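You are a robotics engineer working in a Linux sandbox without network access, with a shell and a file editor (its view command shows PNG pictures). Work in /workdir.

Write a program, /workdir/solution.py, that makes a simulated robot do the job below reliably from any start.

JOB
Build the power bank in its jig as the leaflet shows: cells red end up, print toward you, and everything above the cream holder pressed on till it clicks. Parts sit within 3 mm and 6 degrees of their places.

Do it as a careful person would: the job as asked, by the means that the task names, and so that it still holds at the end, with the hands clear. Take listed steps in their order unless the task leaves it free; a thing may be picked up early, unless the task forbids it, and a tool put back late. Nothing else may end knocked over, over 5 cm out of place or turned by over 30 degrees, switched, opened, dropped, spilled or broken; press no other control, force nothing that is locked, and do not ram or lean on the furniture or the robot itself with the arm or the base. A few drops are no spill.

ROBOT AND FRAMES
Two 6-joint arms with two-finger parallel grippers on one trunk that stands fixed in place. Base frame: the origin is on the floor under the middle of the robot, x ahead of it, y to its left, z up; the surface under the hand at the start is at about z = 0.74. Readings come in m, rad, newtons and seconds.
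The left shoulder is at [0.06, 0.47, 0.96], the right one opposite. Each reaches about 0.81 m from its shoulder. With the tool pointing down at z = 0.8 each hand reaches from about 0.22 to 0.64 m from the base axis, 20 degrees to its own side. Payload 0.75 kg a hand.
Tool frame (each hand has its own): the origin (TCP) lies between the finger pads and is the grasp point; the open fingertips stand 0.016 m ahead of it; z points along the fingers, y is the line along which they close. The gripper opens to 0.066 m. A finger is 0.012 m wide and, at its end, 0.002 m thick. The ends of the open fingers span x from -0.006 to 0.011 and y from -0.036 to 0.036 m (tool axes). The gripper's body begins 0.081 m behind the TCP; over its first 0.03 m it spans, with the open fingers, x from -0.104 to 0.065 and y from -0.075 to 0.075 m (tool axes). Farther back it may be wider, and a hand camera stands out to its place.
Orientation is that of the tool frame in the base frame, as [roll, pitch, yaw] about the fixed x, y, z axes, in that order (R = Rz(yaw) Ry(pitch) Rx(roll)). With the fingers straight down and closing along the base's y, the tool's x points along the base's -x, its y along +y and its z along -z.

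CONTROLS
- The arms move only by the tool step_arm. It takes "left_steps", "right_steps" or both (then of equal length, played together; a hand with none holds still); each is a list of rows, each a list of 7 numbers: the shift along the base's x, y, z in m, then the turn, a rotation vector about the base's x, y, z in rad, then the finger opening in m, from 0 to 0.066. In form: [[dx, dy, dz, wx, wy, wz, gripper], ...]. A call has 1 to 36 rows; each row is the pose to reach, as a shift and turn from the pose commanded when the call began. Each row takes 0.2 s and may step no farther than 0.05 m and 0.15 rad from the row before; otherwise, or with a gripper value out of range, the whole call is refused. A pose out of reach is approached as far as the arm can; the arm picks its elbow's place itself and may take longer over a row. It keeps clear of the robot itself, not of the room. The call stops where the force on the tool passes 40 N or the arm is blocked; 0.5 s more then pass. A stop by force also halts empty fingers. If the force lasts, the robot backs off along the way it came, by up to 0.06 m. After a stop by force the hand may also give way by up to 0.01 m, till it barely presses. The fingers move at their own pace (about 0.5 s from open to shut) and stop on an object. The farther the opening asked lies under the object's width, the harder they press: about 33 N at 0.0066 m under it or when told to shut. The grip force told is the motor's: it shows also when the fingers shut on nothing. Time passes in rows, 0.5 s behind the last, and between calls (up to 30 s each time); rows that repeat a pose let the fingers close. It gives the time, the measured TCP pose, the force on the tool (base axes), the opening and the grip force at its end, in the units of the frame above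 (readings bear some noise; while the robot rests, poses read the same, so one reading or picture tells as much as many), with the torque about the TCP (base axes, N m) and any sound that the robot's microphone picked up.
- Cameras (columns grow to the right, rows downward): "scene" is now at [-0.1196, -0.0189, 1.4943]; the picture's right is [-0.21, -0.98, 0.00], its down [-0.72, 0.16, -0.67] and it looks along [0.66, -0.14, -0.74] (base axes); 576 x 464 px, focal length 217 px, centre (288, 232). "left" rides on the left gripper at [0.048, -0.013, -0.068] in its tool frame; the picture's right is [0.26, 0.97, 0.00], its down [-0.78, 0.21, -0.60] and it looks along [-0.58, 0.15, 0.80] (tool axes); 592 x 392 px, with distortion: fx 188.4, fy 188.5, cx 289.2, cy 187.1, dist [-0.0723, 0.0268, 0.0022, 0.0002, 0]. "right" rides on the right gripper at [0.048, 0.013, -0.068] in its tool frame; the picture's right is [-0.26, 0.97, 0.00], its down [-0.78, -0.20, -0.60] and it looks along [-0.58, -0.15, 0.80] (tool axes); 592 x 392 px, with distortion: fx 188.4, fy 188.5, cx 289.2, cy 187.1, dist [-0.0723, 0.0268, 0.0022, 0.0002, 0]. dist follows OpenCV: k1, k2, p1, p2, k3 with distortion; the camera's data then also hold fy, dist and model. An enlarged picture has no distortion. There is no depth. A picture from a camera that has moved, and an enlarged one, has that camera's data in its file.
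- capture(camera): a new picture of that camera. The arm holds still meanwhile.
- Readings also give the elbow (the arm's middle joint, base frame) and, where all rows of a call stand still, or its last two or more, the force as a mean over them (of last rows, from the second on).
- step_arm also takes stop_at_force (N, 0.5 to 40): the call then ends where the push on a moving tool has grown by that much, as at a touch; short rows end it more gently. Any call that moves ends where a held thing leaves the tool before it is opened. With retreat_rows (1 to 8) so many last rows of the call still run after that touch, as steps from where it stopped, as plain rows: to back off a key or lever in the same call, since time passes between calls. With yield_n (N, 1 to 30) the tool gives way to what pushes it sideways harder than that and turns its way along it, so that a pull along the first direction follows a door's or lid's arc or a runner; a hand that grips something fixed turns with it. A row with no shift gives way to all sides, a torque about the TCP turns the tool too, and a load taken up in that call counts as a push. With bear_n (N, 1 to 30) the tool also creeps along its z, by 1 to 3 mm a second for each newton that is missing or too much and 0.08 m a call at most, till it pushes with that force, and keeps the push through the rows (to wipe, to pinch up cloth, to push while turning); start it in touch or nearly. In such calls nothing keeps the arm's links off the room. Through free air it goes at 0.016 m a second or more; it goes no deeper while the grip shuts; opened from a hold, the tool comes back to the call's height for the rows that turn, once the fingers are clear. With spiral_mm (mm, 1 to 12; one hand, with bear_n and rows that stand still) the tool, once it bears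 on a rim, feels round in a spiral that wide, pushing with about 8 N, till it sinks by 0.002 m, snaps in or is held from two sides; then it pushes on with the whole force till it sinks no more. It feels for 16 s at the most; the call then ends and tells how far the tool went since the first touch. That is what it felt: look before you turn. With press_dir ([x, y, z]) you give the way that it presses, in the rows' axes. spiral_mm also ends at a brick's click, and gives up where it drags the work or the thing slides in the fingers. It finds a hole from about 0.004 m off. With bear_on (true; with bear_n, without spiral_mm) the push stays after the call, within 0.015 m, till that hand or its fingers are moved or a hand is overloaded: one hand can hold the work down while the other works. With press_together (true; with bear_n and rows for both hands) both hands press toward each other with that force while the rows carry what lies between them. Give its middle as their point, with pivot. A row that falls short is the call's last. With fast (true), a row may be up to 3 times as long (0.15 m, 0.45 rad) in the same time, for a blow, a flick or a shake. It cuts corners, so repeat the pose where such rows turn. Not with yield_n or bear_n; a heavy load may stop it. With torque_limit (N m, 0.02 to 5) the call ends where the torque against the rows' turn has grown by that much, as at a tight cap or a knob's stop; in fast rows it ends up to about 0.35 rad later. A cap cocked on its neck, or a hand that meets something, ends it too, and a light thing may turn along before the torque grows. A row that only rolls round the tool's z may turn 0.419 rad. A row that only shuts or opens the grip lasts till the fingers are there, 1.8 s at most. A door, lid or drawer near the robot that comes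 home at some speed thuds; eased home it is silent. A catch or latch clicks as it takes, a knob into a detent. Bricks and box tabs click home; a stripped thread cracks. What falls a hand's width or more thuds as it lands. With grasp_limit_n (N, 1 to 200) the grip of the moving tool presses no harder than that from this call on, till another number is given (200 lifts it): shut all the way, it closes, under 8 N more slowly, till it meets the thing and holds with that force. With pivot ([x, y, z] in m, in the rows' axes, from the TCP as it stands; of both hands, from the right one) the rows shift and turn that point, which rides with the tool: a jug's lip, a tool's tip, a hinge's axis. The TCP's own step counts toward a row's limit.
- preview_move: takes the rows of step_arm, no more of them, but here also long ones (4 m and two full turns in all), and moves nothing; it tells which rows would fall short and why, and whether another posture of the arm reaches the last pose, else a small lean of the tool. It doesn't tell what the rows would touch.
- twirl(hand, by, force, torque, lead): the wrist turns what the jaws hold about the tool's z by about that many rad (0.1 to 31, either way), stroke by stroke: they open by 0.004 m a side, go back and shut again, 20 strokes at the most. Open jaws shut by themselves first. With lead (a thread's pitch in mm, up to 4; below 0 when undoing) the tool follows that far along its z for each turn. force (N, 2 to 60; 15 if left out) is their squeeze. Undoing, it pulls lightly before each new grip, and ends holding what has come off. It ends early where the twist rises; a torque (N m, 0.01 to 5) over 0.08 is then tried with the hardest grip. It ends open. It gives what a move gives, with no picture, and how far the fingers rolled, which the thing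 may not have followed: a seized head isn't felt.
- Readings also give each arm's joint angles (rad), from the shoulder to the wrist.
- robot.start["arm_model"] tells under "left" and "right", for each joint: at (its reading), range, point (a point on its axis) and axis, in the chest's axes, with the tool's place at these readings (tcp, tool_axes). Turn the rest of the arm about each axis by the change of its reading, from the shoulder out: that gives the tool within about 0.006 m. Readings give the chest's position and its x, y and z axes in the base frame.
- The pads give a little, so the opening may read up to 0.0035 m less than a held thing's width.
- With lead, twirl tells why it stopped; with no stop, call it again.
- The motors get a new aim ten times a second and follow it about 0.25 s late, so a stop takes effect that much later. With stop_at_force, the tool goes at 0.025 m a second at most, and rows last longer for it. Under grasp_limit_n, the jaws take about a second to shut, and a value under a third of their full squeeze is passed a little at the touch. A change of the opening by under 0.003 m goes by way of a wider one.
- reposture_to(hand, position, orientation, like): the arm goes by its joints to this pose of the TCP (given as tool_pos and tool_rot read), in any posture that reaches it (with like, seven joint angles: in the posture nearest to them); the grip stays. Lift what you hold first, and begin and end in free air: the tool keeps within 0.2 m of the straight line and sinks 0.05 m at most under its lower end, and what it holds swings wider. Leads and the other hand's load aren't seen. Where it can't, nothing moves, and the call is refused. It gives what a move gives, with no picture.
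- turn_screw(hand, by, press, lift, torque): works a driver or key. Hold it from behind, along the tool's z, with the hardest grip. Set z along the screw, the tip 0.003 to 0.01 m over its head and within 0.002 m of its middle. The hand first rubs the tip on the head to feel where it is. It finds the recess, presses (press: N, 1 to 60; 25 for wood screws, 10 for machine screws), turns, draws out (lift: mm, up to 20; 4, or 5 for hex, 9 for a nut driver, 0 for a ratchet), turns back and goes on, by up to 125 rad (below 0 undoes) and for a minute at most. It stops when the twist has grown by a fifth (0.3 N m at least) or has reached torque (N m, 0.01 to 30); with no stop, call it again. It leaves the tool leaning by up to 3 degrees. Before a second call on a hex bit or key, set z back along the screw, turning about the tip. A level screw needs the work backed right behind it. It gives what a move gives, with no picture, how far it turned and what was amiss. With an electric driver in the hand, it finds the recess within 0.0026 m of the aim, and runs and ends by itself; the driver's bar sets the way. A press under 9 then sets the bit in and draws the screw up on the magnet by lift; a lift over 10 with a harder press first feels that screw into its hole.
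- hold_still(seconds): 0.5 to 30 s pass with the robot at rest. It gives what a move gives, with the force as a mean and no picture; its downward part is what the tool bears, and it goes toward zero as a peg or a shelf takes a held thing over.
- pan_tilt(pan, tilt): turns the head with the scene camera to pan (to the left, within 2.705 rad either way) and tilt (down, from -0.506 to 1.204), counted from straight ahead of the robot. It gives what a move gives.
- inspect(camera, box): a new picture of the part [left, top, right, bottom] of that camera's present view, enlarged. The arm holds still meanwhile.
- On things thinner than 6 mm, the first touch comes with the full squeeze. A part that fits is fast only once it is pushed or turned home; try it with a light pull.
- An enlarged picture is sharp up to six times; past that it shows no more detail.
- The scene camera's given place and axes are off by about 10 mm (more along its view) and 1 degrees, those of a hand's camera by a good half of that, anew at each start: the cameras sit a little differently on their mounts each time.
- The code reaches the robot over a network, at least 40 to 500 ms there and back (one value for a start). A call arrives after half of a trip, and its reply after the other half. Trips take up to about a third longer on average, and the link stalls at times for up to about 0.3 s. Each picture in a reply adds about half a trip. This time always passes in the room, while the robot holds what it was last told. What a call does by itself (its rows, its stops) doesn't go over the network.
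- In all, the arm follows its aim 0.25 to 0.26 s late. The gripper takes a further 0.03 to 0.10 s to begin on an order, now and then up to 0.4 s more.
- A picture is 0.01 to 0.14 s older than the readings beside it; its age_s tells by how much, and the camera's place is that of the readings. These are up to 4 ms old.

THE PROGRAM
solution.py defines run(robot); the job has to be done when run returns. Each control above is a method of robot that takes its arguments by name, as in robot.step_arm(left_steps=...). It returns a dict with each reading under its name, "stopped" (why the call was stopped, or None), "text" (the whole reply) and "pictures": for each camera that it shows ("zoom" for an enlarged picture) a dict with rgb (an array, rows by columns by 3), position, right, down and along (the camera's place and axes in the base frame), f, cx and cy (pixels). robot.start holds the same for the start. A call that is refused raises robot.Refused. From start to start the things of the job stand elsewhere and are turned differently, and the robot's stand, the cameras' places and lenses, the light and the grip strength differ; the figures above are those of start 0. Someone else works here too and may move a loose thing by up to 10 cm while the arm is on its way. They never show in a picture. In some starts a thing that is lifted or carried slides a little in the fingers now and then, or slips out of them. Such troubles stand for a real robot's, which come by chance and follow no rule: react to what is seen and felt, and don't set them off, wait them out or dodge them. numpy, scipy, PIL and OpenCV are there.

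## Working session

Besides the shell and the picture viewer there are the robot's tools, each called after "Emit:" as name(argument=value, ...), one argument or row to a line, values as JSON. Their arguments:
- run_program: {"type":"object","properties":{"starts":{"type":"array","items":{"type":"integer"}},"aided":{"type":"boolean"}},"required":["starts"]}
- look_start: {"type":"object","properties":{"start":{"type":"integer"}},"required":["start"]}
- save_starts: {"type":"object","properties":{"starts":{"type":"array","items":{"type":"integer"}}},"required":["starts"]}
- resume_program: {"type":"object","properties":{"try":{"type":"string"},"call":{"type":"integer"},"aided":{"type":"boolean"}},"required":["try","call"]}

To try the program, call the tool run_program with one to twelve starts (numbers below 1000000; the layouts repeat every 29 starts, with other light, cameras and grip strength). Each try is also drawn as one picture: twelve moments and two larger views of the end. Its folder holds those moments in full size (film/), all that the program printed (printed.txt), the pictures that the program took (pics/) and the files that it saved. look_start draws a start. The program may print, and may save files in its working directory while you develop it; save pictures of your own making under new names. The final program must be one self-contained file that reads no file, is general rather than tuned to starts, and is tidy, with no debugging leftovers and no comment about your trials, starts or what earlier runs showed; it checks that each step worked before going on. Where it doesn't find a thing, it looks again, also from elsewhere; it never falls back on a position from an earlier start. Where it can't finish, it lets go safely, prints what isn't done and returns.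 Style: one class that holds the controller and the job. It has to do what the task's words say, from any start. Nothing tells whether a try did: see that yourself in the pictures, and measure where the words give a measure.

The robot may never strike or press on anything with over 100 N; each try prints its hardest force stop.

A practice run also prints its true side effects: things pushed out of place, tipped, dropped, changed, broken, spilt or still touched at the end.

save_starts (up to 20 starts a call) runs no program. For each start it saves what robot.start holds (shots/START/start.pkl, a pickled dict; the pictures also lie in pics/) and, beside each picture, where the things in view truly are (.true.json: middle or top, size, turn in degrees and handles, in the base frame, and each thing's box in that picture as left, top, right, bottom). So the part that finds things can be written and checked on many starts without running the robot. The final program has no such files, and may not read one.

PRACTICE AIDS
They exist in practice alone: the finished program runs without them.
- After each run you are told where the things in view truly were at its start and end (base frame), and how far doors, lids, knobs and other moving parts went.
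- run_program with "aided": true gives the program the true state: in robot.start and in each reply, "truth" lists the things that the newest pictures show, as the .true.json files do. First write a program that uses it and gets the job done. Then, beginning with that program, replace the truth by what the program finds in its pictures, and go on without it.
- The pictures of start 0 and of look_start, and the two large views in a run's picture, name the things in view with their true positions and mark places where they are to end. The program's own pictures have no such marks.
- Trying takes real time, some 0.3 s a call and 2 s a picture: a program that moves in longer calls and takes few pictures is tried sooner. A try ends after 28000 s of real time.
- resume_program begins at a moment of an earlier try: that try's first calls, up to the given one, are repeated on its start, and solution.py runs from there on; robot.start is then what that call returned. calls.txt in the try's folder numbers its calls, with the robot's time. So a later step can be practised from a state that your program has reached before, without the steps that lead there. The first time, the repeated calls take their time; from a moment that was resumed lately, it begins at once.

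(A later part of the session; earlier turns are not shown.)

```bash
cd /workdir/src; cat h_handle.py
```

```text
    # ------------------------------------------------------------ handling parts

    def come_to(self, arm, *tools):
        """Travels to the first of some tool poses, in the posture that serves best for all of them."""
        joints = self.postures(arm, tools[0])
        costs = self.reach_costs(arm, *tools) + 0.1 * np.nan_to_num(np.abs(joints - arm.joints).sum(1))
        if not np.isfinite(costs.min()):
            raise Snag("out of the %s arm's reach" % arm.name)
        self.travel(arm, joints[costs.argmin()])

    def clear_above(self, arm, tool, joints, least=0.0):
        """The lowest pose straight over a tool pose at which the hand and its load are clear of all things."""
        tools = shifted(tool, np.outer(np.arange(least, 0.125, 0.005), Z))
        joints = self.posture_near(arm, tools, joints)
        reached = np.minimum.accumulate(leeway(joints)) > 0.05
        return tools[np.where(reached, np.minimum(self.arm_gaps(arm, np.nan_to_num(joints), self.obstacles()), 0.018), -1).argmax()]

    def come_over(self, arm, *tools):
        """Like come_to, but the last stretch between other things leads straight down."""
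        above = self.clear_above(arm, tools[0], self.postures(arm, tools[0])[self.reach_costs(arm, *tools).argmin()])
        self.come_to(arm, above, *tools)
        if above[2, 3] > tools[0][2, 3]:
            self.glide(arm, tools[0], 6 * MM)

    def rise(self, arm, least):
        self.glide(arm, self.clear_above(arm, self.tool(arm), arm.joints, least))

    def find_in_hand(self, arm):
        """Measures how the held thing sits between the fingers."""
        thing, tool = arm.held, self.tool(arm)
        cover = about(turned(spread([1.5 * MM, 0.4 * MM, 1.5 * MM], [0.05, 0.06, 0.03]), tool[:3, :3]), thing.pose, carry(tool, PAD))
        pic = self.look_at(arm, thing)
        found = locate(thing.part.shape, thing.pose, pic, cover)
        self.trace("in hand", found, thing.pose, tool)  #D
        if found.match > 0.4:
            self.put(thing, found.pose)
            self.face(thing, pic)
        return found

    def grasp(self, arm, thing, pick, doubt):
        """Comes up to a thing, takes aim by the hand's camera and closes the fingers on it."""
        body, back = thing.part.shape, pose(at=-RUN_IN * Z)
        grasp, width, opening = pick.aim, pick.width, pick.opening
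        self.grip(arm, opening)
        self.come_to(arm, thing.pose @ grasp @ back, thing.pose @ grasp, shifted(thing.pose @ grasp, LIFT * Z))
        anchor, cover = thing.pose, about(doubt, thing.pose, carry(thing.pose, thing.part.middle))
        found = locate(body, anchor, self.look_at(arm, thing), cover, 3000)
        self.trace("far", found, anchor)  #D
        if found.match < 0.5:
            raise Snag("the %s is not where it was" % thing.part.name)
        self.put(thing, found.pose)
        near = pose(at=-0.016 * Z)
        self.glide(arm, thing.pose @ grasp @ near)
        found = locate(body, thing.pose, self.look_at(arm, thing), found.cover + spread(0.3 * MM, 0.005))
        self.trace("near", found, thing.pose)  #D
        self.put(thing, found.pose)
        self.settle(arm, thing.pose @ grasp @ near, 1.8 * MM, tries=2)
        self.glide(arm, thing.pose @ grasp, 4 * MM)
        self.settle(arm, thing.pose @ grasp, 1.4 * MM)
        self.trace("at", None, thing.pose @ grasp, self.tool(arm))  #D
        self.grip(arm, 0)
        print("   opening %.1f for %.1f" % (arm.opening / MM, width / MM))  #D
        if not width - max(4.5 * MM, 0.1 * width) < arm.opening < width + 2.5 * MM:
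            self.let_go(arm, opening)
            raise Snag("the fingers missed the %s" % thing.part.name)
        tool, aimed = self.tool(arm), thing.pose @ grasp
        centred = shifted(aimed @ inverse(pick.grasp), tool[:3, 1] * (tool[:3, 1] @ (tool[:3, 3] - aimed[:3, 3])))
        arm.held, arm.grasp, arm.grip_width = thing, inverse(centred) @ tool, width

    def let_go(self, arm, opening, away=RUN_IN):
        """Opens the fingers and draws them back."""
        tool, arm.held = self.tool(arm), None
        self.relax(arm, opening)
        self.glide(arm, tool @ pose(at=-away * Z))

    def pick_up(self, thing, pick):
        self.park(self.other(pick.arm))
        self.grasp(pick.arm, thing, pick, spread(2.5 * MM, 0.04))
        self.rise(pick.arm, LIFT)
        self.find_in_hand(pick.arm)

    def set_down(self, arm, goal):
        thing, tool = arm.held, goal @ arm.grasp
        self.come_to(arm, shifted(tool, 0.025 * Z), tool)
        self.glide(arm, shifted(tool, 5 * MM * Z))
        self.settle(arm, shifted(tool, 5 * MM * Z), 2.5 * MM, tries=2)
        self.glide(arm, shifted(tool, -3 * MM * Z), 2 * MM, learn=False)
        self.trace("down", None, goal, thing.pose)  #D
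        at = shifted(goal, (thing.pose[:3, 3] - goal[:3, 3]) * [1, 1, 0])
        self.let_go(arm, arm.grip_width + 2 * SPARES[2])
        thing.pose = at

    def rest(self, arm, aside=False):
        """Sets the held thing down in any way that is safe."""
        part = arm.held.part
        goals = (self.resting_places(part, self.free_spot(part, arm if aside else None))[:, None] @ part.turns).reshape(-1, 4, 4)
        costs = self.pick_costs(arm, shifted(goals @ arm.grasp, MM * Z), np.full(len(goals), arm.grip_width), np.tile(SPARES[:, None], len(goals)), self.obstacles())[0]
        self.set_down(arm, goals[costs.argmin()])

    def rake(self, thing, stroke):
        """Draws a thing nearer with the shut fingertips."""
        arm = stroke.arm
        self.park(self.other(arm))
        self.grip(arm, 0)
        self.come_over(arm, shifted(stroke.first, 0.025 * Z), stroke.first)
        found = locate(thing.part.shape, thing.pose, self.look_at(arm, thing), spread(2.5 * MM, 0.03))
        step = carry(found.pose, thing.part.middle) - carry(thing.pose, thing.part.middle)
        self.trace("rake", found, thing.pose)  #D
        self.forget(thing)
        self.glide(arm, shifted(stroke.first, step), 4 * MM)
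        self.settle(arm, shifted(stroke.first, step), 1.5 * MM)
        self.glide(arm, shifted(stroke.last, step), 4 * MM, learn=False)
        self.glide(arm, shifted(self.tool(arm), 0.04 * Z))

    def make_way(self, thing, seat, cost):
        """Sets aside a loose thing that makes another one hard to take or to seat; tells whether there was one."""
        ends = np.array([thing.pose[:3, 3], seat[:3, 3]])
        reaches = [(np.linalg.norm(each.pose[:3, 3] - ends, axis=1).min() - 2 * each.part.size.max(), each) for each in self.loose() if each is not thing]
        for _, blocker in sorted((pair for pair in reaches if pair[0] < 0.04), key=lambda pair: pair[0])[:4]:
            self.forget(blocker)
            eased = self.best_pick(thing, self.chart(thing, seat).values).cost
            self.things.append(blocker)
            if eased < cost - 10:
                part, solids = blocker.part, self.obstacles(blocker)
                values = [self.pick_table(arm, part, self.resting_places(part, self.free_spot(part, arm)), solids)[0].min((0, 1)) for arm in self.arms]
                pick = self.best_pick(blocker, values + part.costs)
                print("  blocker", part.name, "%.1f -> %.1f, %.1f" % (cost, eased, pick.cost))  #D
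                if pick.cost < cost - eased:
                    self.pick_up(blocker, pick)
                    self.rest(pick.arm, aside=True)
                    return True
        return False

    def hand_over(self, giver, pick):
        thing, taker = giver.held, self.other(giver)
        tool = pick.goal @ giver.grasp
        self.come_to(giver, tool, tool @ pose(at=-RUN_IN * Z))
        self.relax(giver)
        self.find_in_hand(giver)
        self.grasp(taker, thing, pick, spread(2.5 * MM, 0.03))
        giver.held = None
        self.let_go(giver, giver.grip_width + 2 * SPARES[1], 0.06)
        self.find_in_hand(taker)
        self.park(giver)

    def fetch(self, thing, seat):
        """Gets a thing into a hand in such a way that it can be seated; tells the hand and the pose to aim for."""
        chart = self.chart(thing, seat)
        print("  chart", chart.values.min(1).round(1))  #D
        for _ in range(8):
            arm = next((arm for arm in self.arms if arm.held), None)
            if arm is None:
                pick = self.best_pick(thing, chart.values)
                print("  pick", round(pick.cost, 1), *([pick.arm.name, carry(pick.grasp, PAD) * 1e3, pick.width] if pick.cost < 1e9 else []))  #D
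                if pick.cost > AWKWARD and self.make_way(thing, seat, pick.cost):
                    chart = self.chart(thing, seat)
                    continue
                stroke = self.best_rake(thing) if pick.cost > chart.values.min() + AWKWARD else Record(cost=np.inf)
                if stroke.cost < pick.cost - AWKWARD:
                    self.rake(thing, stroke)
                    raise Snag("the %s lay too far off and has been drawn nearer" % thing.part.name)
                if not np.isfinite(pick.cost):
                    raise Snag("there is no way to take the %s" % thing.part.name)
                self.pick_up(thing, pick)
                continue
            move = self.best_move(arm, chart)
            print("  move", arm.name, move.action, round(move.cost, 1))  #D
            if move.action == "seat":
                return arm, move.goal
            if move.action == "rest":
                self.set_down(arm, move.goal)
            else:
                self.hand_over(arm, move)
        raise Snag("the %s does not get into a fit grasp" % thing.part.name)

    # ------------------------------------------------------------ seating parts

    def stack(self, but=None):
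        return joined((BASE, EYE), *[(thing.part.shape, thing.pose) for thing in self.things if thing.seated and thing is not but])

    def watch(self, arm, target):
        """Sets a free hand's camera to look at a place on the jig from the side."""
        solids = self.obstacles(arm=arm)
        joints = np.vstack([self.vantages(arm, target, distance, (55 * DEG, 75 * DEG)) for distance in (0.17, 0.21, 0.26)])
        eyes = (self.tool(arm, joints) @ arm.eye)[:, :3, 3]
        upright = (self.tool(arm, joints) @ arm.eye)[:, 2, 1]
        costs = 20 * np.linalg.norm(eyes - target, axis=1) + 0.15 * np.abs(joints - arm.joints).sum(1) + upright + 2 * unit(eyes - target)[:, 0] * -arm.signs[0]
        joints = joints[np.argsort(costs)[:80]]
        free = self.arm_gaps(arm, joints, solids) > 0.014
        if free.any():
            self.travel(arm, joints[free.argmax()])
            self.relax(arm)

    def register(self, arm, thing, seat):
        """A picture of a thing at its seat, by which the arm's frame is also set right against the stack."""
        frame = np.vstack([carry(seat, thing.part.points), seat[:3, 3] + 0.035 * np.array([X, -X, Y, -Y])])
        pic = self.look_at(arm, thing, frame)
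        hiders, pic.blockers = pic.blockers, placed(*pic.hands, (thing.part.shape, thing.pose)).planes
        cover = about(spread(1.2 * MM, 0.005), EYE, seat[:3, 3])
        found = locate(self.stack(thing), EYE, pic, cover)
        self.trace("stack " + arm.name, found, EYE, None, seat[:3, 3])  #D
        if found.match > 0.4:
            arm.base, pic.pose, cover = inverse(found.pose) @ arm.base, inverse(found.pose) @ pic.pose, found.cover
            if arm.held:
                thing.pose = inverse(found.pose) @ thing.pose
        pic.blockers, pic.cover = hiders, cover + about(spread(0.1 * MM, 0.001), EYE, seat[:3, 3])
        return pic

    def measure(self, arms, thing, seat, cover):
        """Measures a thing against the stack with the hands' cameras; tells how well the best picture matches."""
        best = 0
        for arm in arms:
            pic = self.register(arm, thing, seat)
            found = locate(thing.part.shape, thing.pose, pic, cover)
            self.trace("  thing", found, thing.pose)  #D
            best = max(best, found.match)
            if found.match > 0.45:
                self.put(thing, found.pose)
                cover = found.cover
        return best

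    @staticmethod
    def bearings(arm):
        """The level directions outward from an arm to the jig, and across."""
        outward = unit(-arm.base[:3, 3] * [1, 1, 0])
        return np.array([outward, np.cross(Z, outward)])

    def tool_over(self, arm, goal, height, aside=(0, 0), sloping=1.0):
        """The tool's pose that has the held thing so high over its goal, and aside along the arm's bearings."""
        return nudged(goal, np.r_[aside @ self.bearings(arm) + height * Z, sloping * self.slope(arm, arm.held.part)]) @ arm.grasp

    def foot(self, arm, goal):
        """How far aside of its goal and how high over it the held thing is."""
        step = arm.held.pose[:3, 3] - goal[:3, 3]
        return self.bearings(arm) @ step, step[2]

    def enter(self, arm, goal, seat, entry, floor):
        """Leads the held thing past a rim and down to a height.

        It lands short of the opening, far corner first, and slides outward till it drops in."""
        thing = arm.held
        spots = np.mgrid[-4:4.1:0.5, -3:3.1:0.25].reshape(2, -1).T * MM
        chances = 1 / (1 + np.square(spots / MM).sum(1)) ** 2
        for attempt in range(12):
            if attempt in (0, 1, 3, 6, 9):
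                arms = [arm] + [self.other(arm)] * (attempt > 1)
                if attempt == 3:
                    self.watch(arms[1], seat[:3, 3] + (entry + 0.01) * Z)
                self.measure(arms, thing, seat, about(spread(0.8 * MM, 0.015), thing.pose, carry(self.tool(arm), PAD)))
            aside = spots[chances.argmax()]
            ready = self.tool_over(arm, goal, entry + 5 * MM, aside - [SHORT, 0])
            self.glide(arm, ready, 4 * MM)
            miss = self.settle(arm, ready, [0.8 * MM, 0.8 * MM, 3 * MM], inverse(arm.grasp)[:3, 3], 3, thing.part.size.max())
            before = self.foot(arm, goal)
            tools = [self.tool_over(arm, goal, entry - down * MM, [aside[0] - short * SHORT, before[0][1]], sloping) for down, short, sloping in STROKE]
            reply = self.follow(arm, self.posture_near(arm, np.array(tools), arm.joints), learn=False)
            at, height = self.foot(arm, goal)
            print("   peck", attempt, (aside * 1e3).round(1), round(miss, 1), (np.r_[before] * 1e3).round(1), (np.r_[at, height] * 1e3).round(1), (offset(goal, thing.pose)[3:] * 1e3).round(), reply[arm.name + "_force"])  #D
            if floor < height < entry - 2.5 * MM and not self.latched:
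                reply = self.glide(arm, self.tool_over(arm, goal, floor or -1.5 * MM, at / 2, 0), 2.5 * MM, learn=False)
                height = self.foot(arm, goal)[1]
                print("   sunk", (np.r_[self.foot(arm, goal)] * 1e3).round(1), (offset(goal, arm.held.pose)[3:] * 1e3).round(), reply[arm.name + "_force"])  #D
            if self.latched or height < min(max(floor + 4 * MM, entry - 7 * MM), max(entry - 2.5 * MM, floor)):
                return
            swept = np.linspace(before[0], at, 7)[:, None]
            chances *= 1 - 0.7 * np.exp(-np.square((spots - swept) / (0.8 * MM)).sum(2).min(0))
            self.glide(arm, self.tool_over(arm, goal, entry + 9 * MM, at), 5 * MM, learn=False)
        raise Snag("the %s does not enter its seat" % thing.part.name)

    def insert(self, arm, goal, seat):
        """Leads the held thing into its seat as far as there is room for the fingers, and lets it go."""
        part, opening = arm.held.part, arm.grip_width + 2 * SPARES[0]
        heights = np.linspace(0, part.release, 9)
        gaps = hand_gaps(np.array([self.tool_over(arm, goal, height, sloping=0) for height in heights]), opening, self.obstacles())
        lowest = heights[np.argmax(gaps > min(0.5 * MM, gaps.max() - 0.1 * MM))]
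        print("   lowest", lowest, (gaps * 1e3).round(1))  #D
        self.latched = False
        self.come_over(arm, self.tool_over(arm, goal, part.entries[0] + HOVER), self.tool_over(arm, goal, part.release / 2, sloping=0))
        for entry, floor in zip(part.entries, [*part.entries[1:] + HOVER, lowest]):
            self.enter(arm, goal, seat, entry, floor)
        self.let_go(arm, opening, 0.03)

    def press(self, arm, point, most):
        """Presses down on a point with the shut fingertips, ever harder, till something clicks or the force is at its most."""
        tilt, way, roll = np.mgrid[25:66:8, -40:41:10, 0:360:90].reshape(3, -1) * DEG
        tools, tips = fingertip_poses(point, way + np.arctan2(*(point - arm.base[:3, 3])[1::-1]), tilt, roll)
        costs = self.reach_costs(arm, shifted(tools, 0.015 * Z), shifted(tools, -4 * MM * Z)).min(-1) + 2 * tilt + 0.3 * (1 - np.cos(roll))
        costs += gap_cost(hand_gaps(shifted(tools, 4 * MM * Z), 0, self.obstacles()))
        tool, tip = tools[costs.argmin()], tips[costs.argmin()]
        self.rise(arm, 0.015)
        self.grip(arm, 0)
        self.come_to(arm, shifted(tool, 0.015 * Z), tool)
        self.glide(arm, shifted(tool, 5 * MM * Z), 4 * MM)
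        self.settle(arm, shifted(tool, 5 * MM * Z), [MM, MM, 2.5 * MM], tip)
        self.glide(arm, shifted(tool, -4 * MM * Z), 3 * MM, learn=False)
        print("   press tilt %.0f roll %.0f touch" % (tilt[costs.argmin()] / DEG, roll[costs.argmin()] / DEG), ((carry(self.tool(arm), tip) - point) * 1e3).round(1))  #D
        touching, give = arm.aim, jacobian(arm.joints, tip)[:3].T @ (-Z) / STIFFNESS
        for force in range(3, most + 1, 3):
            if self.latched:
                break
            reply = self.play(arm, [touching + give * (force - 1.5), touching + give * force])
            print("    F", force, ((carry(self.tool(arm), tip) - point) * 1e3).round(1), reply[arm.name + "_force"])  #D
        self.play(arm, np.linspace(arm.aim, touching, 4)[1:])
        self.glide(arm, shifted(self.tool(arm), 0.02 * Z), learn=False)

    @staticmethod
    def seat_near(thing, seat):
        """The seat, turned as the thing is."""
        like = seat @ thing.part.turns
        return like[np.linalg.norm(offset(like, thing.pose)[:, 3:], axis=1).argmin()]

    def inspect_seat(self, arm, thing, seat):
        """Makes sure that a thing that was let go lies in its seat, and tells how high over it."""
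        part, seat = thing.part, self.seat_near(thing, seat)
        guess = shifted(seat, np.clip(thing.pose[2, 3] - seat[2, 3], 0, 0.006) / 2 * Z * (not self.latched))
        for viewer in (arm, self.other(arm)):
            if viewer is not arm:
                self.watch(viewer, carry(seat, part.middle))
            thing.pose = guess
            match = self.measure((viewer,), thing, seat, spread([0.7 * MM, 0.7 * MM, 3 * MM], 0.03))
            step = offset(seat, thing.pose)
            print("   seated %.2f" % match, (step * 1e3).round(1))  #D
            if match > 0.45 and np.linalg.norm(step[:2]) < 2.5 * MM and step[2] < part.release + 1.5 * MM and np.linalg.norm(step[3:5]) < 8 * DEG or self.latched:
                return step[2]
        raise Snag("the %s is not in its seat" % part.name)
```

```bash
cd /workdir/src; cat i_survey.py j_job.py; cd ../dev; cat rec.py hand0.py x9.py x11.py go.sh
```

```text
    # ------------------------------------------------------------ finding the parts

    def balance(self, pic):
        """Learns a camera's colour cast from the mat in a picture."""
        points = np.insert(np.mgrid[-0.39:0.39:0.01, -0.2:0.1:0.01].reshape(2, -1).T, 2, 0, axis=1)
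        pixels = project(pic, points)[0]
        seen = in_view(pic, pixels)
        seen[seen] = ~hidden(points[seen], pic.pose[:3, 3], np.vstack([pic.blockers, placed((FIXTURES, EYE)).planes]))
        if seen.any():
            self.mat_colours[pic.name] = np.vstack([self.mat_colours.get(pic.name, np.zeros((0, 3))), lookup(pic.smooth, pixels[seen])])

    def explain(self, pic, but=None):
        """Tells a picture what is known to be in it, but for one thing."""
        known = self.lying(but) + [(BASE, EYE)]
        pic.gain = np.float32(MAT_COLOUR / np.median(self.mat_colours.get(pic.name, [MAT_COLOUR]), axis=0))
        pic.blockers = np.vstack([placed(*pic.hands, *known).planes, placed((FIXTURES, EYE)).planes])
        pic.cover = about(spread(1.5 * MM, 0.003), EYE, -0.1 * Y)
        pic.expected[:] = 0
        expect(pic, MAT, EYE)
        pic.expected |= np.uint16(2) * (cv2.erode(pic.expected, np.ones((13, 13))) == 0)
        for body, m in known + [(FIXTURES, EYE)]:
            expect(pic, body, m)
        for body, m in pic.hands + [(WALLS, EYE), (PLATFORM, self.room)]:
            expect(pic, body, m, True)
        return pic

    def overview(self):
        """Pictures of the whole table from the scene camera."""
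        for arm in self.arms:
            self.park(arm)
        return [self.look(None, box_corners((self.midline + x, -0.13, 0.01), (0.2, 0.27, 0.02))) for x in (-0.34, 0, 0.34)]

    def peer(self, points, facing=Z, but=None, sights=None):
        """A near picture of some points, if may be from the side that they face, by a hand that stays high over the table."""
        middle, options = points.mean(0), []
        hiders, solids = placed(*self.lying(but), (BASE, EYE)).planes, self.obstacles()
        nearest = max(0.19, 1.1 * np.ptp(points, axis=0).max())
        for arm in self.arms:
            joints = np.vstack([self.vantages(arm, middle, nearest + more, (0, 65 * DEG), 700) for more in (0, 0.04, 0.09, 0.16)])
            tools = self.tool(arm, joints)
            eyes = (tools @ arm.eye)[:, :3, 3]
            costs = 12 * np.linalg.norm(eyes - middle, axis=1) - 5 * unit(eyes - middle) @ facing + 0.2 * np.abs(joints - arm.joints).sum(1)
            best = cheapest(np.where(carry(tools, SKIN[::4, :3])[..., 2].min(1) > 0.105, costs, np.inf), 60)
            best = best[self.arm_gaps(arm, joints[best], solids) > 0.015] if len(best) else best
            options += [(costs[i] + 6 * hidden(points if sights is None else sights, eyes[i], hiders).mean(), arm, joints[i]) for i in best]
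        if not options:
            raise Snag("no camera gets near enough")
        _, arm, joints = min(options, key=lambda option: option[0])
        self.park(self.other(arm))
        self.travel(arm, joints)
        return self.look(arm, points)

    def loose(self, part=None):
        return [thing for thing in self.things if not thing.seated and part in (None, thing.part)]

    def missing(self):
        return [part for part in PARTS if sum(thing.part is part for thing in self.things) < len(part.seats)]

    def forget(self, thing):
        self.things = [each for each in self.things if each is not thing]

    def recognise(self, pics, more=()):
        """Looks in some pictures for the missing parts, with more pictures to bear them out.

        It adds those that it is sure of to the things, and tells the doubtful ones, the likeliest first."""
        grids, doubts, views = [], [], [self.explain(pic) for pic in (*pics, *more)]
        for pic in pics:
            pixels = np.moveaxis(np.mgrid[1:pic.size[1] - 1:2, 1:pic.size[0] - 1:2][::-1], 0, -1).astype(float)
            spots = ray_to_level(pic, pixels, 0.01)
            near = ((spots[..., :2] > AREA[0]) & (spots[..., :2] < AREA[1])).all(-1)
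            grids.append(Record(pic=pic, pixels=pixels, spots=spots, near=near, like=likeness(pic.smooth[1:-1:2, 1:-1:2] * pic.gain)))
        for colour in ("slate", "cream", "teal", "red", "green", "black", "orange", "white"):
            kinds, tried = [part for part in PARTS if part.colour == colour], []
            size = min(part.size.max() for part in kinds)
            least = np.inf if len(kinds) > 1 else 1.25
            while len(tried) < 3 + 4 * (least == np.inf) and any(part.colour == colour for part in self.missing()):
                strength, first, pixel, spot = max((blob(grid, colour, size, tried) for grid in grids), key=lambda seed: seed[0])
                if strength < 0.07:
                    break
                seeing = [first] + [pic for pic in views if pic is not first and in_view(pic, project(pic, spot)[0], -20)][:2]
                found = max((identify(part, seeing, pixel) for part in kinds), key=lambda each: each.score)
                print("    ", first.name, colour, "%.2f" % strength, (spot * 1e3).round(), "%.2f" % found.score, found.part.name if found.score else "")  #D
                if found.score < least:
                    tried.append(spot)
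                    doubts.append(found)
                    continue
                self.things.append(found)
                for pic in views:
                    expect(pic, found.part.shape, found.pose)
                    pic.blockers = np.vstack([pic.blockers, placed((found.part.shape, found.pose)).planes])
        return sorted((doubt for doubt in doubts if doubt.score > 0.5), key=lambda doubt: -doubt.score)

    def scrutinise(self, guess, scene):
        """What a guess turns out to be from near by, and the picture that shows it."""
        part, middle = guess.part, carry(guess.pose, guess.part.middle)
        pic = self.peer(box_corners(middle, part.size.max() / 2 + np.array([0.02, 0.02, 0])), unit(Z - 0.5 * unit(middle * [1, 1, 0] + 0.6 * Y)), guess)
        views = [self.explain(each, guess) for each in [pic] + scene if in_view(each, project(each, middle)[0], 10)][:2]
        options = [identify(kind, views, project(views[0], middle)[0]) for kind in PARTS if kind.colour == part.colour and views]
        return max([judge(part, guess.pose, views, spread(3 * MM, 0.06))] + options, key=lambda each: each.score), pic

    def clear_up(self, doubts, scene):
        """Takes a near look at doubtful things while parts of their colour are missing."""
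        for guess in doubts:
            if any(part.colour == guess.part.colour for part in self.missing()) and self.is_vacant(guess):
                found = self.scrutinise(guess, scene)[0]
                print("   doubt", guess.part.name, "%.2f" % guess.score, (guess.pose[:3, 3] * 1e3).round(), found.part.name, "%.2f" % found.score)  #D
                if found.score > (1.1 if found.part.colour == "white" else 0.85) and self.is_vacant(found):
                    self.things.append(found)

    def is_vacant(self, guess):
        """Whether no known thing lies where a guess has its middle."""
        return distances(carry(guess.pose, guess.part.middle), placed(*self.lying())) > 0.3 * min(guess.part.size.min(), 0.02)

    def check_things(self, pics):
        """Forgets the loose things that the pictures no longer show where they were."""
        for thing in self.loose():
            middle = carry(thing.pose, thing.part.middle)
            views = [self.explain(pic, thing) for pic in pics if in_view(pic, project(pic, middle)[0], 10)][:1]
            check = judge(thing.part, thing.pose, views, spread(MM, 0.02))
            if check.seen > 0.4 and check.score < 0.6:
                print("   gone", thing.part.name, "%.2f" % check.score)  #D
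                self.forget(thing)

    def search_for(self, part, scene):
        """Goes over the table with the hands' cameras till a part is found, first where the scene camera does not see."""
        spots = np.insert(np.mgrid[-0.52:0.53:0.02, -0.38:0.15:0.02].reshape(2, -1).T, 2, 0.005, axis=1)
        solids = placed(*self.lying(), (BASE, EYE), (FIXTURES, EYE))
        spots = spots[distances(spots, solids) > 2 * MM]
        wanted = 1.0 + 20 * hidden(spots, scene[0].pose[:3, 3], np.vstack([solids.planes, scene[0].blockers]))
        near = np.abs(spots[:, None] - spots).max(2) < 0.105
        for _ in range(30):
            if self.loose(part) or not wanted.any():
                break
            best = ((near @ wanted) * (wanted > 0)).argmax()
            group = near[best] & (wanted >= wanted[near[best]].max())
            try:
                pic = self.peer(np.vstack([spots[group] + side * 0.02 for side in (-X - Y, X + Y)]), sights=spots[group])
                self.clear_up([guess for guess in self.recognise([pic], scene) if guess.part.colour == part.colour], scene)
                wanted[in_view(pic, project(pic, spots)[0], 10) & ~hidden(spots, pic.pose[:3, 3], pic.blockers) & near[best]] = 0
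            except Snag:
                wanted[group] = 0
            wanted[best] = 0
            wanted[group] //= 4

    def survey(self, part):
        """Brings the knowledge of the loose things up to date, and searches hard for a part that is needed now."""
        for looks_left in (2, 1, 0):
            scene = self.overview()
            self.check_things(scene)
            if not looks_left or not self.missing() or len(self.things) >= self.most_found and self.loose(part):
                break
            self.clear_up(self.recognise(scene), scene)
        self.search_for(part, scene)
        self.most_found = len(self.things)
        return scene

    def examine(self, thing, scene):
        """Makes sure from near by how a thing lies."""
        part, middle = thing.part, carry(thing.pose, thing.part.middle)
        found, pic = self.scrutinise(thing, scene)
        print("   examined", part.name, "%.2f" % found.score, (offset(thing.pose, found.pose) * 1e3).round(1), "tilt %.0f" % (np.arccos(found.pose[2, 2]) / DEG))  #D
        if found.score < 0.75 or found.part is not part:
            self.forget(thing)
            raise Snag("the %s is not where it was" % part.name)
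        thing.pose, thing.cover, thing.faced = found.pose, found.cover, False
        self.face(thing, pic)
        if part is SHELL:
            for m in sorted((thing.pose, thing.pose @ HALF_TURN), key=lambda m: m[:3, 1] @ unit(middle - self.arms[int(middle[0] < self.midline)].base[:3, 3]), reverse=True):
                if not thing.faced:
                    self.face(thing, self.explain(self.peer(carry(m, box_corners((0, -0.038, 0.05), (0.04, 0, 0.025))), -m[:3, 1], thing), thing))

    def face(self, thing, pic):
        """Tells the front of the shell or the display from its back, if the picture shows which is which."""
        right = faces_right(thing.part, thing.pose, pic) if thing.part in (SHELL, DISPLAY) and not thing.faced else None
        if right is not None:
            thing.faced = True
            self.put(thing, thing.pose if right else thing.pose @ HALF_TURN)
    # ------------------------------------------------------------ the job

    def secure(self, arm, thing, seat):
        """Makes sure that a thing lies in its seat, and presses it home till it clicks."""
        part = thing.part
        self.inspect_seat(arm, thing, seat)
        for most in (12, 18, 24):
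            for point in part.presses:
                if not self.latched:
                    self.press(arm, carry(thing.pose, np.array(point) * MM), most)
                    self.inspect_seat(arm, thing, seat)
        if part.presses and not self.latched:
            raise Snag("the %s does not click" % part.name)
        thing.pose, thing.seated = self.seat_near(thing, seat), True

    def mount(self, part, seat):
        """Finds a part, brings it to its seat and makes it fast there."""
        scene = self.survey(part)
        things = self.loose(part)
        if not things:
            raise Snag("no %s is to be seen" % part.name)
        if len(things) > 1:
            chart = self.chart(things[0], seat)
            things.sort(key=lambda thing: self.best_pick(thing, chart.values).cost + 2 * thing.mishaps)
        thing = things[0]
        self.examine(thing, scene)
        arm, goal = self.fetch(thing, seat)
        thing.mishaps += 1
        self.insert(arm, goal, seat)
        self.secure(arm, thing, seat)

    def free_hands(self):
        """Sets down what a hand still holds."""
        for arm in self.arms:
            if arm.held:
                self.rise(arm, 0.02)
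                self.rest(arm)

    def steps(self):
        """The parts and their seats in the leaflet's order; those far from the nearer arm come first, the middle plug last."""
        shoulder = min((arm.home[:3, 3] for arm in self.arms), key=np.linalg.norm)
        steps = [(part, seat) for part in PARTS for seat in sorted(part.seats, key=lambda seat: -np.linalg.norm(seat[:3, 3] - shoulder))]
        return steps[:-2] + steps[:-3:-1]

    def step(self, part, seat):
        for _ in range(TRIES):
            try:
                self.mount(part, seat)
                return True
            except Snag as snag:
                print("Snag: %s." % snag)
                self.free_hands()
            finally:
                for arm in self.arms:
                    arm.base = arm.home
        return False
# ---- development recorder (never part of the final file)
import pickle, time, traceback, os, copy
np.set_printoptions(linewidth=220, suppress=True, precision=3)
import builtins
LOG = []
def print(*a, **k):
    with open('log.txt', 'a') as f: builtins.print(*a, **k, file=f)
def tell(*a):
    print(*a); builtins.print(*a)
KIND = {p.name: p for p in PARTS}
class Recorder:
    def __init__(s, robot):
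        s.r = robot; s.start = robot.start; s.Refused = robot.Refused; s.log = []; s.n = 0; s.npic = 0; s.job = None; s.t0 = time.time(); s.views = []
    def __getattr__(s, name):
        def f(**kw):
            try: r = getattr(s.r, name)(**kw)
            except s.Refused as e:
                s.log.append(dict(call=name, kw=kw, n=s.n, refused=str(e))); print('REFUSED', name, str(e)[:40 if name == 'reposture_to' else 200]); raise
            s.n += 1
            e = {k: v for k, v in r.items() if k != 'pictures'}; e.update(call=name, kw=kw, n=s.n); s.log.append(e); s.last = r
            for k in r:
                if 'sound' in k or 'heard' in k: print('  SOUND', s.n, k, r[k])
            if r.get('stopped'): print('  STOPPED', s.n, r['stopped'])
            return r
        return f
def save_view(job, pic, arm):
    n = job.robot.n
    cv2.imwrite('v%04d.png' % n, pic.rgb[..., ::-1])
    job.robot.views.append(dict(n=n, f=pic.f, centre=pic.centre, pose=pic.pose.copy(), blockers=pic.blockers, arm=arm.name if arm else None,
        tools={a.name: job.tool(a) for a in job.arms}, openings={a.name: a.opening for a in job.arms}))
    pic.n = n
def checkpoint(job, name=None):
    state = {k: v for k, v in job.__dict__.items() if k != 'robot'}
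    for t in job.things: t.part = t.part.name
    pickle.dump(state, open('state_%04d.pkl' % job.robot.n, 'wb'))
    for t in job.things: t.part = KIND[t.part]
    if name != 'quiet': print('checkpoint', job.robot.n, name or '', 'real %.0f s' % (time.time() - job.robot.t0))
def restore(job, path):
    job.__dict__.update(pickle.load(open(path, 'rb'))); job.robot.n = int(path[-8:-4])
    for t in job.things: t.part = KIND[t.part]
    job.note(job.robot.start)
class Dev(PowerBankBuilder):
    def trace(self, tag, found, before, frame=None, at=None):
        after = frame if found is None else found.pose
        step = offset(before, after)
        if at is not None:
            step[:3] = carry(after, at) - at
        if found is None:
            step[:3] = carry(after, PAD) - carry(before, PAD)
        elif frame is not None:
            step = (step.reshape(2, 3) @ frame[:3, :3]).ravel()
        print("   %d %s" % (self.robot.n, tag), "" if found is None else "%.2f/%d" % (found.match, found.seen), (step[:3] * 1e3).round(1), (step[3:] * 1e3).round(),
              "" if found is None else "sd %s %s" % ((np.sqrt(np.diag(found.cover))[:3] * 1e3).round(1), (np.sqrt(np.diag(found.cover))[3:] * 1e3).round()))
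    def look(self, arm, points=None):
        pic = super().look(arm, points); save_view(self, pic, arm); checkpoint(self, 'quiet'); return pic
def develop(robot, f, cls=None):
    R = Recorder(robot); job = (cls or Dev)(R)
    try: f(job)
    except Exception as e: tell('EXC', repr(e)[:300], ' <- '.join('%s:%d' % (fr.name, fr.lineno) for fr in traceback.extract_tb(e.__traceback__)[::-1][:8]))
    finally: pickle.dump((R.log, R.views), open('log.pkl', 'wb')); tell('calls', R.n, 'pics', len(R.views), 'real %.0f s' % (time.time() - R.t0), 'cpu %.0f' % time.process_time())
def tl(az, tilt, roll=0):
    """tool rotation: z tilted from straight down toward azimuth az (station frame); roll 0 = camera on the inner side"""
    return turn(Z * az * DEG) @ turn(Y * (180 - tilt) * DEG) @ turn(Z * roll * DEG)
def at_pad(rot, p): return pose(rot, np.array(p) * MM - rot @ PAD)
def goto(job, arm, T):
    S = job.postures(arm, T); S = S[leeway(S) > 0.02]
    if not len(S): raise Snag('no ik %s' % T[:3, 3])
    job.swing(arm, S[np.abs(S - arm.joints).sum(1).argmin()])
def miss(job, arm, T): return ((carry(job.tool(arm), PAD) - carry(T, PAD)) * 1e3).round(2), (offset(T, job.tool(arm))[3:] * 1e3).round(0)
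def new_thing(part, m): return Record(part=part, pose=m, mishaps=0, seated=False)
def rough0(job):
    def at(part, x, y, z, yaw, rest=UPRIGHT):
        m = pose(turn(Z * np.pi / 2), (-0.065, -0.6225, -0.748)) @ pose(turn(Z * yaw * DEG), (x, y, z)) @ rest
        return new_thing(part, m @ pose(at=-part.middle))
    T = [at(CELL, *c, 0) for c in ((.448,.295,.7805),(.448,.243,.7805),(.448,.191,.7805),(.374,.163,.7725),(.546,.315,.7805),(.513,.243,.7805),(.513,.191,.7805),(.513,.139,.7805))]
    T += [at(HOLDER,.653,.305,.762,123), at(RAIL,.599,.088,.7605,-146), at(RAIL,.41,.046,.754,97,ON_FRONT), at(BOARD,.5,.022,.7605,-90), at(DISPLAY,.501,-.138,.756,88),
          at(SHELL,.594,-.244,.792,44), at(LID,.376,-.318,.755,83), at(BUTTON,.453,-.2,.755,0), at(PLUG,.575,-.335,.758,0), at(PLUG,.535,.07,.758,0), at(PLUG,.33,-.17,.7445,0,ON_FRONT)]
    return T
def exp(job):
    job.prepare()
    for part, seat in job.steps():
        if part.name in SKIP: continue
        print('==', part.name, (seat[:3, 3] * 1e3).round(), 'call', job.robot.n, 'real %.0f' % (time.time() - job.robot.t0))
        if not job.step(part, seat): break
        if part.name == LAST: break
    for arm in job.arms: job.park(arm)
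    job.look(None, box_corners((0, 0, .05), (.08, .05, .06)))
    print('\n' * 40)
def run(robot): develop(robot, exp)
START = int(os.getcwd().split('start')[-1]) if 'start' in os.getcwd() else 0
class X11(Dev):
    def enter(self, arm, goal, seat, entry, floor):
        thing = arm.held
        if thing.part is not PLUG: return super().enter(arm, goal, seat, entry, floor)
        other = self.other(arm)
        self.watch(other, seat[:3, 3] + (entry + 0.005) * Z)
        for attempt in range(3):
            self.measure([arm, other], thing, seat, about(spread(0.8 * MM, 0.015), thing.pose, carry(self.tool(arm), PAD)))
            ready = self.tool_over(arm, goal, entry + 4 * MM, (0, 0), 0)
            self.glide(arm, ready, 4 * MM)
            miss = self.settle(arm, ready, [0.6 * MM, 0.6 * MM, 2 * MM], inverse(arm.grasp)[:3, 3], 4, thing.part.size.max())
            def show(tag, reply):
                print('     ', self.robot.n, tag, ((thing.pose[:3, 3] - goal[:3, 3]) * 1e3).round(1), (offset(goal, thing.pose)[3:] * 1e3).round(), reply[arm.name + '_force'])
            def see():
                pic = self.look_at(other, thing, seat[:3, 3] + 0.03 * np.array([X, -X, Y, -Y]))
                found = locate(PLUG.shape, thing.pose, pic, spread(1.5 * MM, 0.04))
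                print('         seen', self.robot.n, '%.2f' % found.match, (offset(goal, found.pose) * 1e3).round(1))
            show('ready %.1f' % miss, self.robot.last | {arm.name + '_force': 0})
            for down in (-1, 1.5, 3.5):
                show('down %.1f' % down, self.glide(arm, self.tool_over(arm, goal, entry - down * MM, (0, 0), 0), 1.5 * MM, learn=False))
            see()
            touching, give = arm.aim, jacobian(arm.joints, inverse(arm.grasp)[:3, 3])[:3].T @ (-Z) / STIFFNESS
            for force in (1, 2, 3, 4.5, 6, 8, 10, 12, 15):
                if self.latched: break
                show('F %.1f' % force, self.play(arm, [touching + give * force] * 2))
                if force in (3, 6, 15): see()
                if force == 4.5 and self.foot(arm, goal)[1] > entry - 2.2 * MM: break
            see()
            self.play(arm, np.linspace(arm.aim, touching, 4)[1:])
            if self.latched or self.foot(arm, goal)[1] < entry - 2.2 * MM: return
            self.glide(arm, self.tool_over(arm, goal, entry + 9 * MM, self.foot(arm, goal)[0], 0), 5 * MM, learn=False)
        raise Snag('plug no')
def exp(job):
    job.prepare()
    skip = ('cell', 'rail', 'display', 'button') + (('shell', 'lid') if START in NOLID else ())
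    for part, seat in job.steps():
        if part.name in skip: continue
        print('==', part.name, (seat[:3, 3] * 1e3).round(), 'call', job.robot.n, 'real %.0f' % (time.time() - job.robot.t0))
        if not job.step(part, seat) and part is not PLUG: break
    for arm in job.arms: job.park(arm)
    job.look(None, box_corners((0, 0, .05), (.08, .05, .06)))
def run(robot): develop(robot, exp, X11)
#!/bin/bash
# go.sh exp.py 'python lines'
cd /workdir/src; echo "$2" > /tmp/params.py; python3 build.py ../dev/rec.py ../dev/hand0.py ../dev/$1 /tmp/params.py; cd ..; python3 -c "import solution"; date
```

```bash
cd /workdir; ls runs | tail -12; for d in runs/033*; do echo $d; tail -2 $d/log.txt; done; ls start0/pics; cat dev/ideal.py; cat /tmp/s2.py; cat dev/vw.py dev/lk.py dev/z.py dev/ed.py dev/py
```

```text
029_start4
029_start8
030_start10
030_start4
031_start10
031_start4
032_start4
032_start6
033_start2
033_start4
033_start5
033_start7
runs/033_start2
Snag: the board is not where it was.
calls 137 pics 55 real 361 s cpu 48
runs/033_start4
EXC Snag("out of the left arm's reach") come_to:1496 <- set_down:1572 <- rest:1586 <- free_hands:2029 <- step:2044 <- exp:2172 <- develop:2108
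calls 150 pics 59 real 381 s cpu 49
runs/033_start5
   seated 0.93 [ 0.3  0.1  0.8 15.2 37.2  7.9]
calls 434 pics 125 real 1016 s cpu 85
runs/033_start7
   479 down  [-5.9 -5.2 10.2] [-11.  18.  12.] 
calls 483 pics 127 real 1112 s cpu 88
000_left.json
000_left.png
000_right.json
000_right.png
000_scene.json
000_scene.png
"""ideal.py [-v] starts... : the planner on surveyed layouts with a perfect robot"""
from sv import *
import _sol, time, traceback, os, builtins
VERB='-v' in sys.argv
if not VERB: _sol.print=lambda *a,**k:None
def layout(s):
    runs=[r for r in ('029_start%d'%s,'028_start%d'%s) if os.path.exists('/workdir/runs/'+r)]
    job=job_from(runs[0]+'/final.pkl'); S=to_station(runs[0])
    if s==3: job.things=[t for t in job.things if np.linalg.norm(t.pose[:2,3]-[.312,-.087])>.02]+[mk(PLUG,257,112,-8,20)]
    if s==11: job.things.append(mk(PLUG,205,-115,0,40))
    for t in job.things:
        if t.part is CELL and t.pose[2,2]<-.9: t.pose=pose(at=np.r_[t.pose[:2,3],0])
    for o in truths(runs[0]):
        part=KIND[NAMES[o['name']]]; c=carry(S,np.array(o['centre']))
        if not any(t.part is part and np.linalg.norm(carry(t.pose,part.middle)-c)<.02 for t in job.things):
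            R=turn(Z*(o['yaw']+90)*DEG)@turn(X*o['tilt']*DEG); job.things.append(Record(part=part,pose=pose(R,c-R@part.middle),mishaps=0,seated=False,faced=True))
    for t in job.things:
        t.faced=True
        if t.part is SHELL and t.pose[2,2]>.999: t.pose=shifted(t.pose,Z*((ground(carry(t.pose,t.part.points))-carry(t.pose,t.part.points)[:,2]).max()))
    return job
def mk(part,x,y,z,yaw): return Record(part=part,pose=pose(turn(Z*yaw*DEG),np.array([x,y,z])*MM),mishaps=0,seated=False,faced=True)
_sol.locate=lambda body,start,pic,cover,tries=0: Record(pose=start,seems=start,match=1.0,seen=99,cover=cover)
class Bot:
    n=0
    class Refused(Exception): pass
class Ideal(PowerBankBuilder):
    def lead(self,arm,joints,ways): return np.zeros(6)
    def trace(self,*a): pass
    def moved(self,arm,j):
        self.robot.n+=1; arm.joints=arm.aim=np.array(j)
        if arm.held:
            arm.held.pose=self.tool(arm)@inverse(arm.grasp)
        return {'stopped':None,arm.name+'_force':0}
    def play(self,arm,aims,width=None):
        if width is not None: arm.width=width; arm.opening=max(width,self.pending if width==0 else 0)
        return self.moved(arm,aims[-1])
    def swing(self,arm,joints,splits=2): self.moved(arm,joints)
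    def look(self,arm,points=None):
        self.robot.n+=1; return Record(hands=[],pose=EYE,blockers=None)
    def face(self,*a): pass
    def survey(self,part):
        for a in self.arms: self.park(a)
        self.robot.n+=3; return []
    def examine(self,thing,scene): self.robot.n+=4
    def grasp(self,arm,thing,pick,*a):
        self.pending=pick.width; self.acts.append(('T' if self.other(arm).held else 'P')+arm.name[0]+('' if thing.part is self.now else '('+thing.part.name+')')+('%.0f'%pick.cost if pick.cost>12 else '')+('~%.0f'%(np.linalg.norm(offset(pick.aim,pick.grasp)[3:])/DEG) if not np.allclose(pick.aim,pick.grasp) else ''))
        try: return super().grasp(arm,thing,pick,*a)
        finally: self.pending=0
    def set_down(self,arm,goal,*a):
        self.acts.append('R'+('' if arm.held.part is self.now else '('+arm.held.part.name+')')); return super().set_down(arm,goal,*a)
    def insert(self,arm,goal,seat):
        c=self.seat_costs(arm,arm.held.part,seat,arm.grasp[None],np.array([arm.grip_width]),self.obstacles())[1].min()
        self.acts.append('I%.0f'%c); thing=arm.held; super().insert(arm,goal,seat); thing.pose=seat
    def rake(self,thing,stroke):
        self.acts.append('RAKE%s%.0f'%(stroke.arm.name[0],stroke.cost)); super().rake(thing,stroke)
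        a,b=carry(stroke.first,PAD),carry(stroke.last,PAD); c=carry(thing.pose,thing.part.middle); d=(b-a)*(1-.015/np.linalg.norm(b-a)); h=a+.015*unit(b-a)
        if thing.part.size[0]>.05 and np.linalg.norm((h-c)[:2])>.015:
            tail=c-unit((h-c)*[1,1,0])*.03; ang=np.arctan2(*(h+d-tail)[1::-1])-np.arctan2(*(h-tail)[1::-1]); R=turn(Z*ang)
            thing.pose=shifted(pose(R,h-R@h),d)@thing.pose
        else: thing.pose=shifted(thing.pose,d)
        self.things.append(thing)
    def press(self,*a):
        super().press(*a[:2],3); self.latched=True
    def inspect_seat(self,*a): self.robot.n+=1; return 0
def evaluate(s,only=None):
    job=layout(s); job.__class__=Ideal; job.robot=Bot(); job.latched=False; job.pending=0; out=[]; t0=time.time()
    for part,seat in job.steps():
        job.acts=[]; job.now=part
        if only and part.name not in only: ok=False
        else:
            if VERB: print('==',part.name)
            n=len(out); 
            for _ in range(3):
                try: job.mount(part,seat); ok=True; break
                except Snag as e:
                    ok=False
                    if 'drawn' not in str(e): job.acts.append('!!%s!!'%e); break
            out.append(part.name[:2]+':'+''.join(a+',' for a in job.acts)[:-1])
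        if not ok:
            t=next((a.held for a in job.arms if a.held),None) or min(job.loose(part),key=lambda t:-t.pose[0,3])
            for a in job.arms: a.held=None; job.moved(a,PARKED); a.base=a.home
            t.pose=seat; t.seated=True
    print(s,'calls',job.robot.n,'cpu %.0f'%(time.time()-t0),' '.join(out),flush=True)
if __name__=='__main__':
    only=[a for a in sys.argv[1:] if a in KIND]
    for s in [int(a) for a in sys.argv[1:] if a.isdigit()] or range(19): evaluate(s,only)
import sys; sys.argv=sys.argv[:1]
from ideal import *
def setup(s,name):
    job=layout(s); job.__class__=Ideal; job.robot=Bot(); part=KIND[name]; names=[p.name for p in PARTS]
    for p in PARTS[:names.index(name)]:
        for t,seat in zip(job.loose(p),p.seats): t.pose=seat; t.seated=True
    return job,part
for s,name,xy in ((1,'plug',(342,158)),(3,'rail',(75,93)),(12,'button',(279,119)),(9,'display',(-172,83)),(9,'lid',None)):
    job,part=setup(s,name); t=min(job.loose(part),key=lambda t:np.linalg.norm(t.pose[:2,3]*1e3-(xy or 0)))
    print(s,name,t.pose[:3,3]*1e3,t.pose[:3,0],t.pose[:3,2],'low',carry(t.pose,part.points)[:,2].min()*1e3,[a.base[:3,3] for a in job.arms])
    ch=job.chart(t,part.seats[0]); print('  chart',ch.values.min(1),np.isfinite(ch.values).sum(1),'pick',job.best_pick(t,ch.values).cost,'raw',job.best_pick(t,0*np.nan_to_num(ch.values,posinf=0)).cost,'rake',job.best_rake(t).cost)
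    for arm in job.arms:
        tools=(t.pose@part.turns[:,None]@part.grasps).reshape(-1,4,4); w=np.tile(part.widths,len(part.turns))
        r=job.reach_costs(arm,tools@pose(at=-RUN_IN*Z),tools,shifted(tools,LIFT*Z)).min(-1); ok=np.isfinite(r)
        if ok.any():
            sol=job.obstacles(t); local=SKIN[:,:3]+np.multiply.outer(np.multiply.outer(w[ok]+4.4*MM,SWAY),Y); P=carry(tools[ok],local); d=distances(P,sol)-SKIN[:,3]
            for i in np.argsort(-d.min(1))[:4]: print('    ',arm.name,'reach %.1f'%r[ok][i],'gap %.1f'%(d[i].min()*1e3),'at',P[i,d[i].argmin()]*1e3,'skin',SKIN[d[i].argmin()]*1e3,'z',tools[ok][i,:3,2],'y',tools[ok][i,:3,1])
from sol import *
import pickle
from tile import tile
np.set_printoptions(linewidth=220,suppress=True,precision=2)
KIND={p.name:p for p in PARTS}
def load(run):
    L,V=pickle.load(open('/workdir/runs/%s/log.pkl'%run,'rb')); return L,{v['n']:dict(v,run=run) for v in V}
def view(v):
    rgb=cv2.imread('/workdir/runs/%s/v%04d.png'%(v['run'],v['n']))[...,::-1]; m=v['pose']
    p=picture(dict(rgb=rgb,f=v['f'],cx=v['centre'][0],cy=v['centre'][1],right=m[:3,0],down=m[:3,1],along=m[:3,2],position=m[:3,3])); p.blockers=v['blockers']; return p
def draw(pic,*bodies,gamma=1.0,scale=1):
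    im=(255*(pic.rgb[...,::-1]/255.)**gamma).astype(np.uint8); im=cv2.resize(im,None,fx=scale,fy=scale,interpolation=cv2.INTER_CUBIC)
    cols=[(0,255,255),(255,0,255),(0,255,0),(255,255,0),(0,128,255)]
    for k,(b,m) in enumerate(bodies):
        o=outline(b,m,pic)
        for p,n in zip(o.pixels,o.normals):
            t=np.array([n[1],-n[0]])*1.5; p=(p+.5)*scale-.5
            cv2.line(im,tuple(((p-t)*16).astype(int)),tuple(((p+t)*16).astype(int)),cols[k%5],1,cv2.LINE_AA,4)
    return im
def job_from(path):
    job=PowerBankBuilder.__new__(PowerBankBuilder); job.__dict__.update(pickle.load(open('/workdir/runs/'+path,'rb')))
    for t in job.things: t.part=KIND[t.part]
    return job
def full_view(run,V,n):
    """a stored picture as look() gave it, and the job at that time"""
    job=job_from('%s/state_%04d.pkl'%(run,n)); p=view(V[n]); arm=next((a for a in job.arms if a.name==V[n]['arm']),None)
    p.hands=[b for a in job.arms for b in job.arm_solids(a)[:1 if a is arm else 3]]; p.name=V[n]['arm'] or 'scene'; p.n=n
    return p,job
"""lk.py run cols scale n n n : views with the believed things drawn in"""
from vw import *
import os
run,cols,sc=sys.argv[1],int(sys.argv[2]),float(sys.argv[3]); L,V=load(run); ims=[]; ns=sorted(V)
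for a in sys.argv[4:]:
    plain=a.endswith('p'); n=int(a.rstrip('p')); n=min(ns,key=lambda k:abs(k-n)); p=view(V[n]); nxt=[k for k in ns if k>n]
    job=job_from('%s/state_%04d.pkl'%(run,n))
    im=draw(p,*([] if plain else [(t.part.shape,t.pose) for t in job.things]),gamma=.75,scale=sc); cv2.putText(im,'%d %s'%(n,V[n]['arm']),(4,16),0,.55,(0,255,255),1); ims.append(im)
tile(ims,cols,'/workdir/pics/a.png')
import cv2,sys,numpy as np
from tile import tile
ims=[]
for a in sys.argv[3:]:
    run,n,*b=a.split(':'); im=cv2.imread('/workdir/runs/%s/v%04d.png'%(run,int(n)))
    if b:
        x,y,r=map(int,b[0].split(',')); im=im[max(y-r*2//3,0):y+r*2//3,max(x-r,0):x+r]
    s=int(sys.argv[2])/im.shape[1]; im=cv2.resize(im,None,fx=s,fy=s,interpolation=cv2.INTER_CUBIC); im=(255*(im/255.)**.7).astype(np.uint8)
    cv2.putText(im,a,(4,16),0,.5,(0,255,255),1); ims.append(im)
tile(ims,int(sys.argv[1]),'/workdir/pics/a.png')
import os
os.chdir('/workdir/src')
def sub(f,a,b,n=1):
    s=open(f).read(); assert s.count(a)>=1,(f,a); open(f,'w').write(s.replace(a,b) if n==0 else s.replace(a,b,n))
def between(f,a,b,new):
    s=open(f).read(); i=s.index(a); j=s.index(b,i+1) if b else len(s); open(f,'w').write(s[:i]+new+s[j:])
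#!/bin/bash
cd /workdir/dev; rm -f ../pics/a.png; OMP_NUM_THREADS=1 PYTHONPATH=.:$PYTHONPATH python3 "$@"
```

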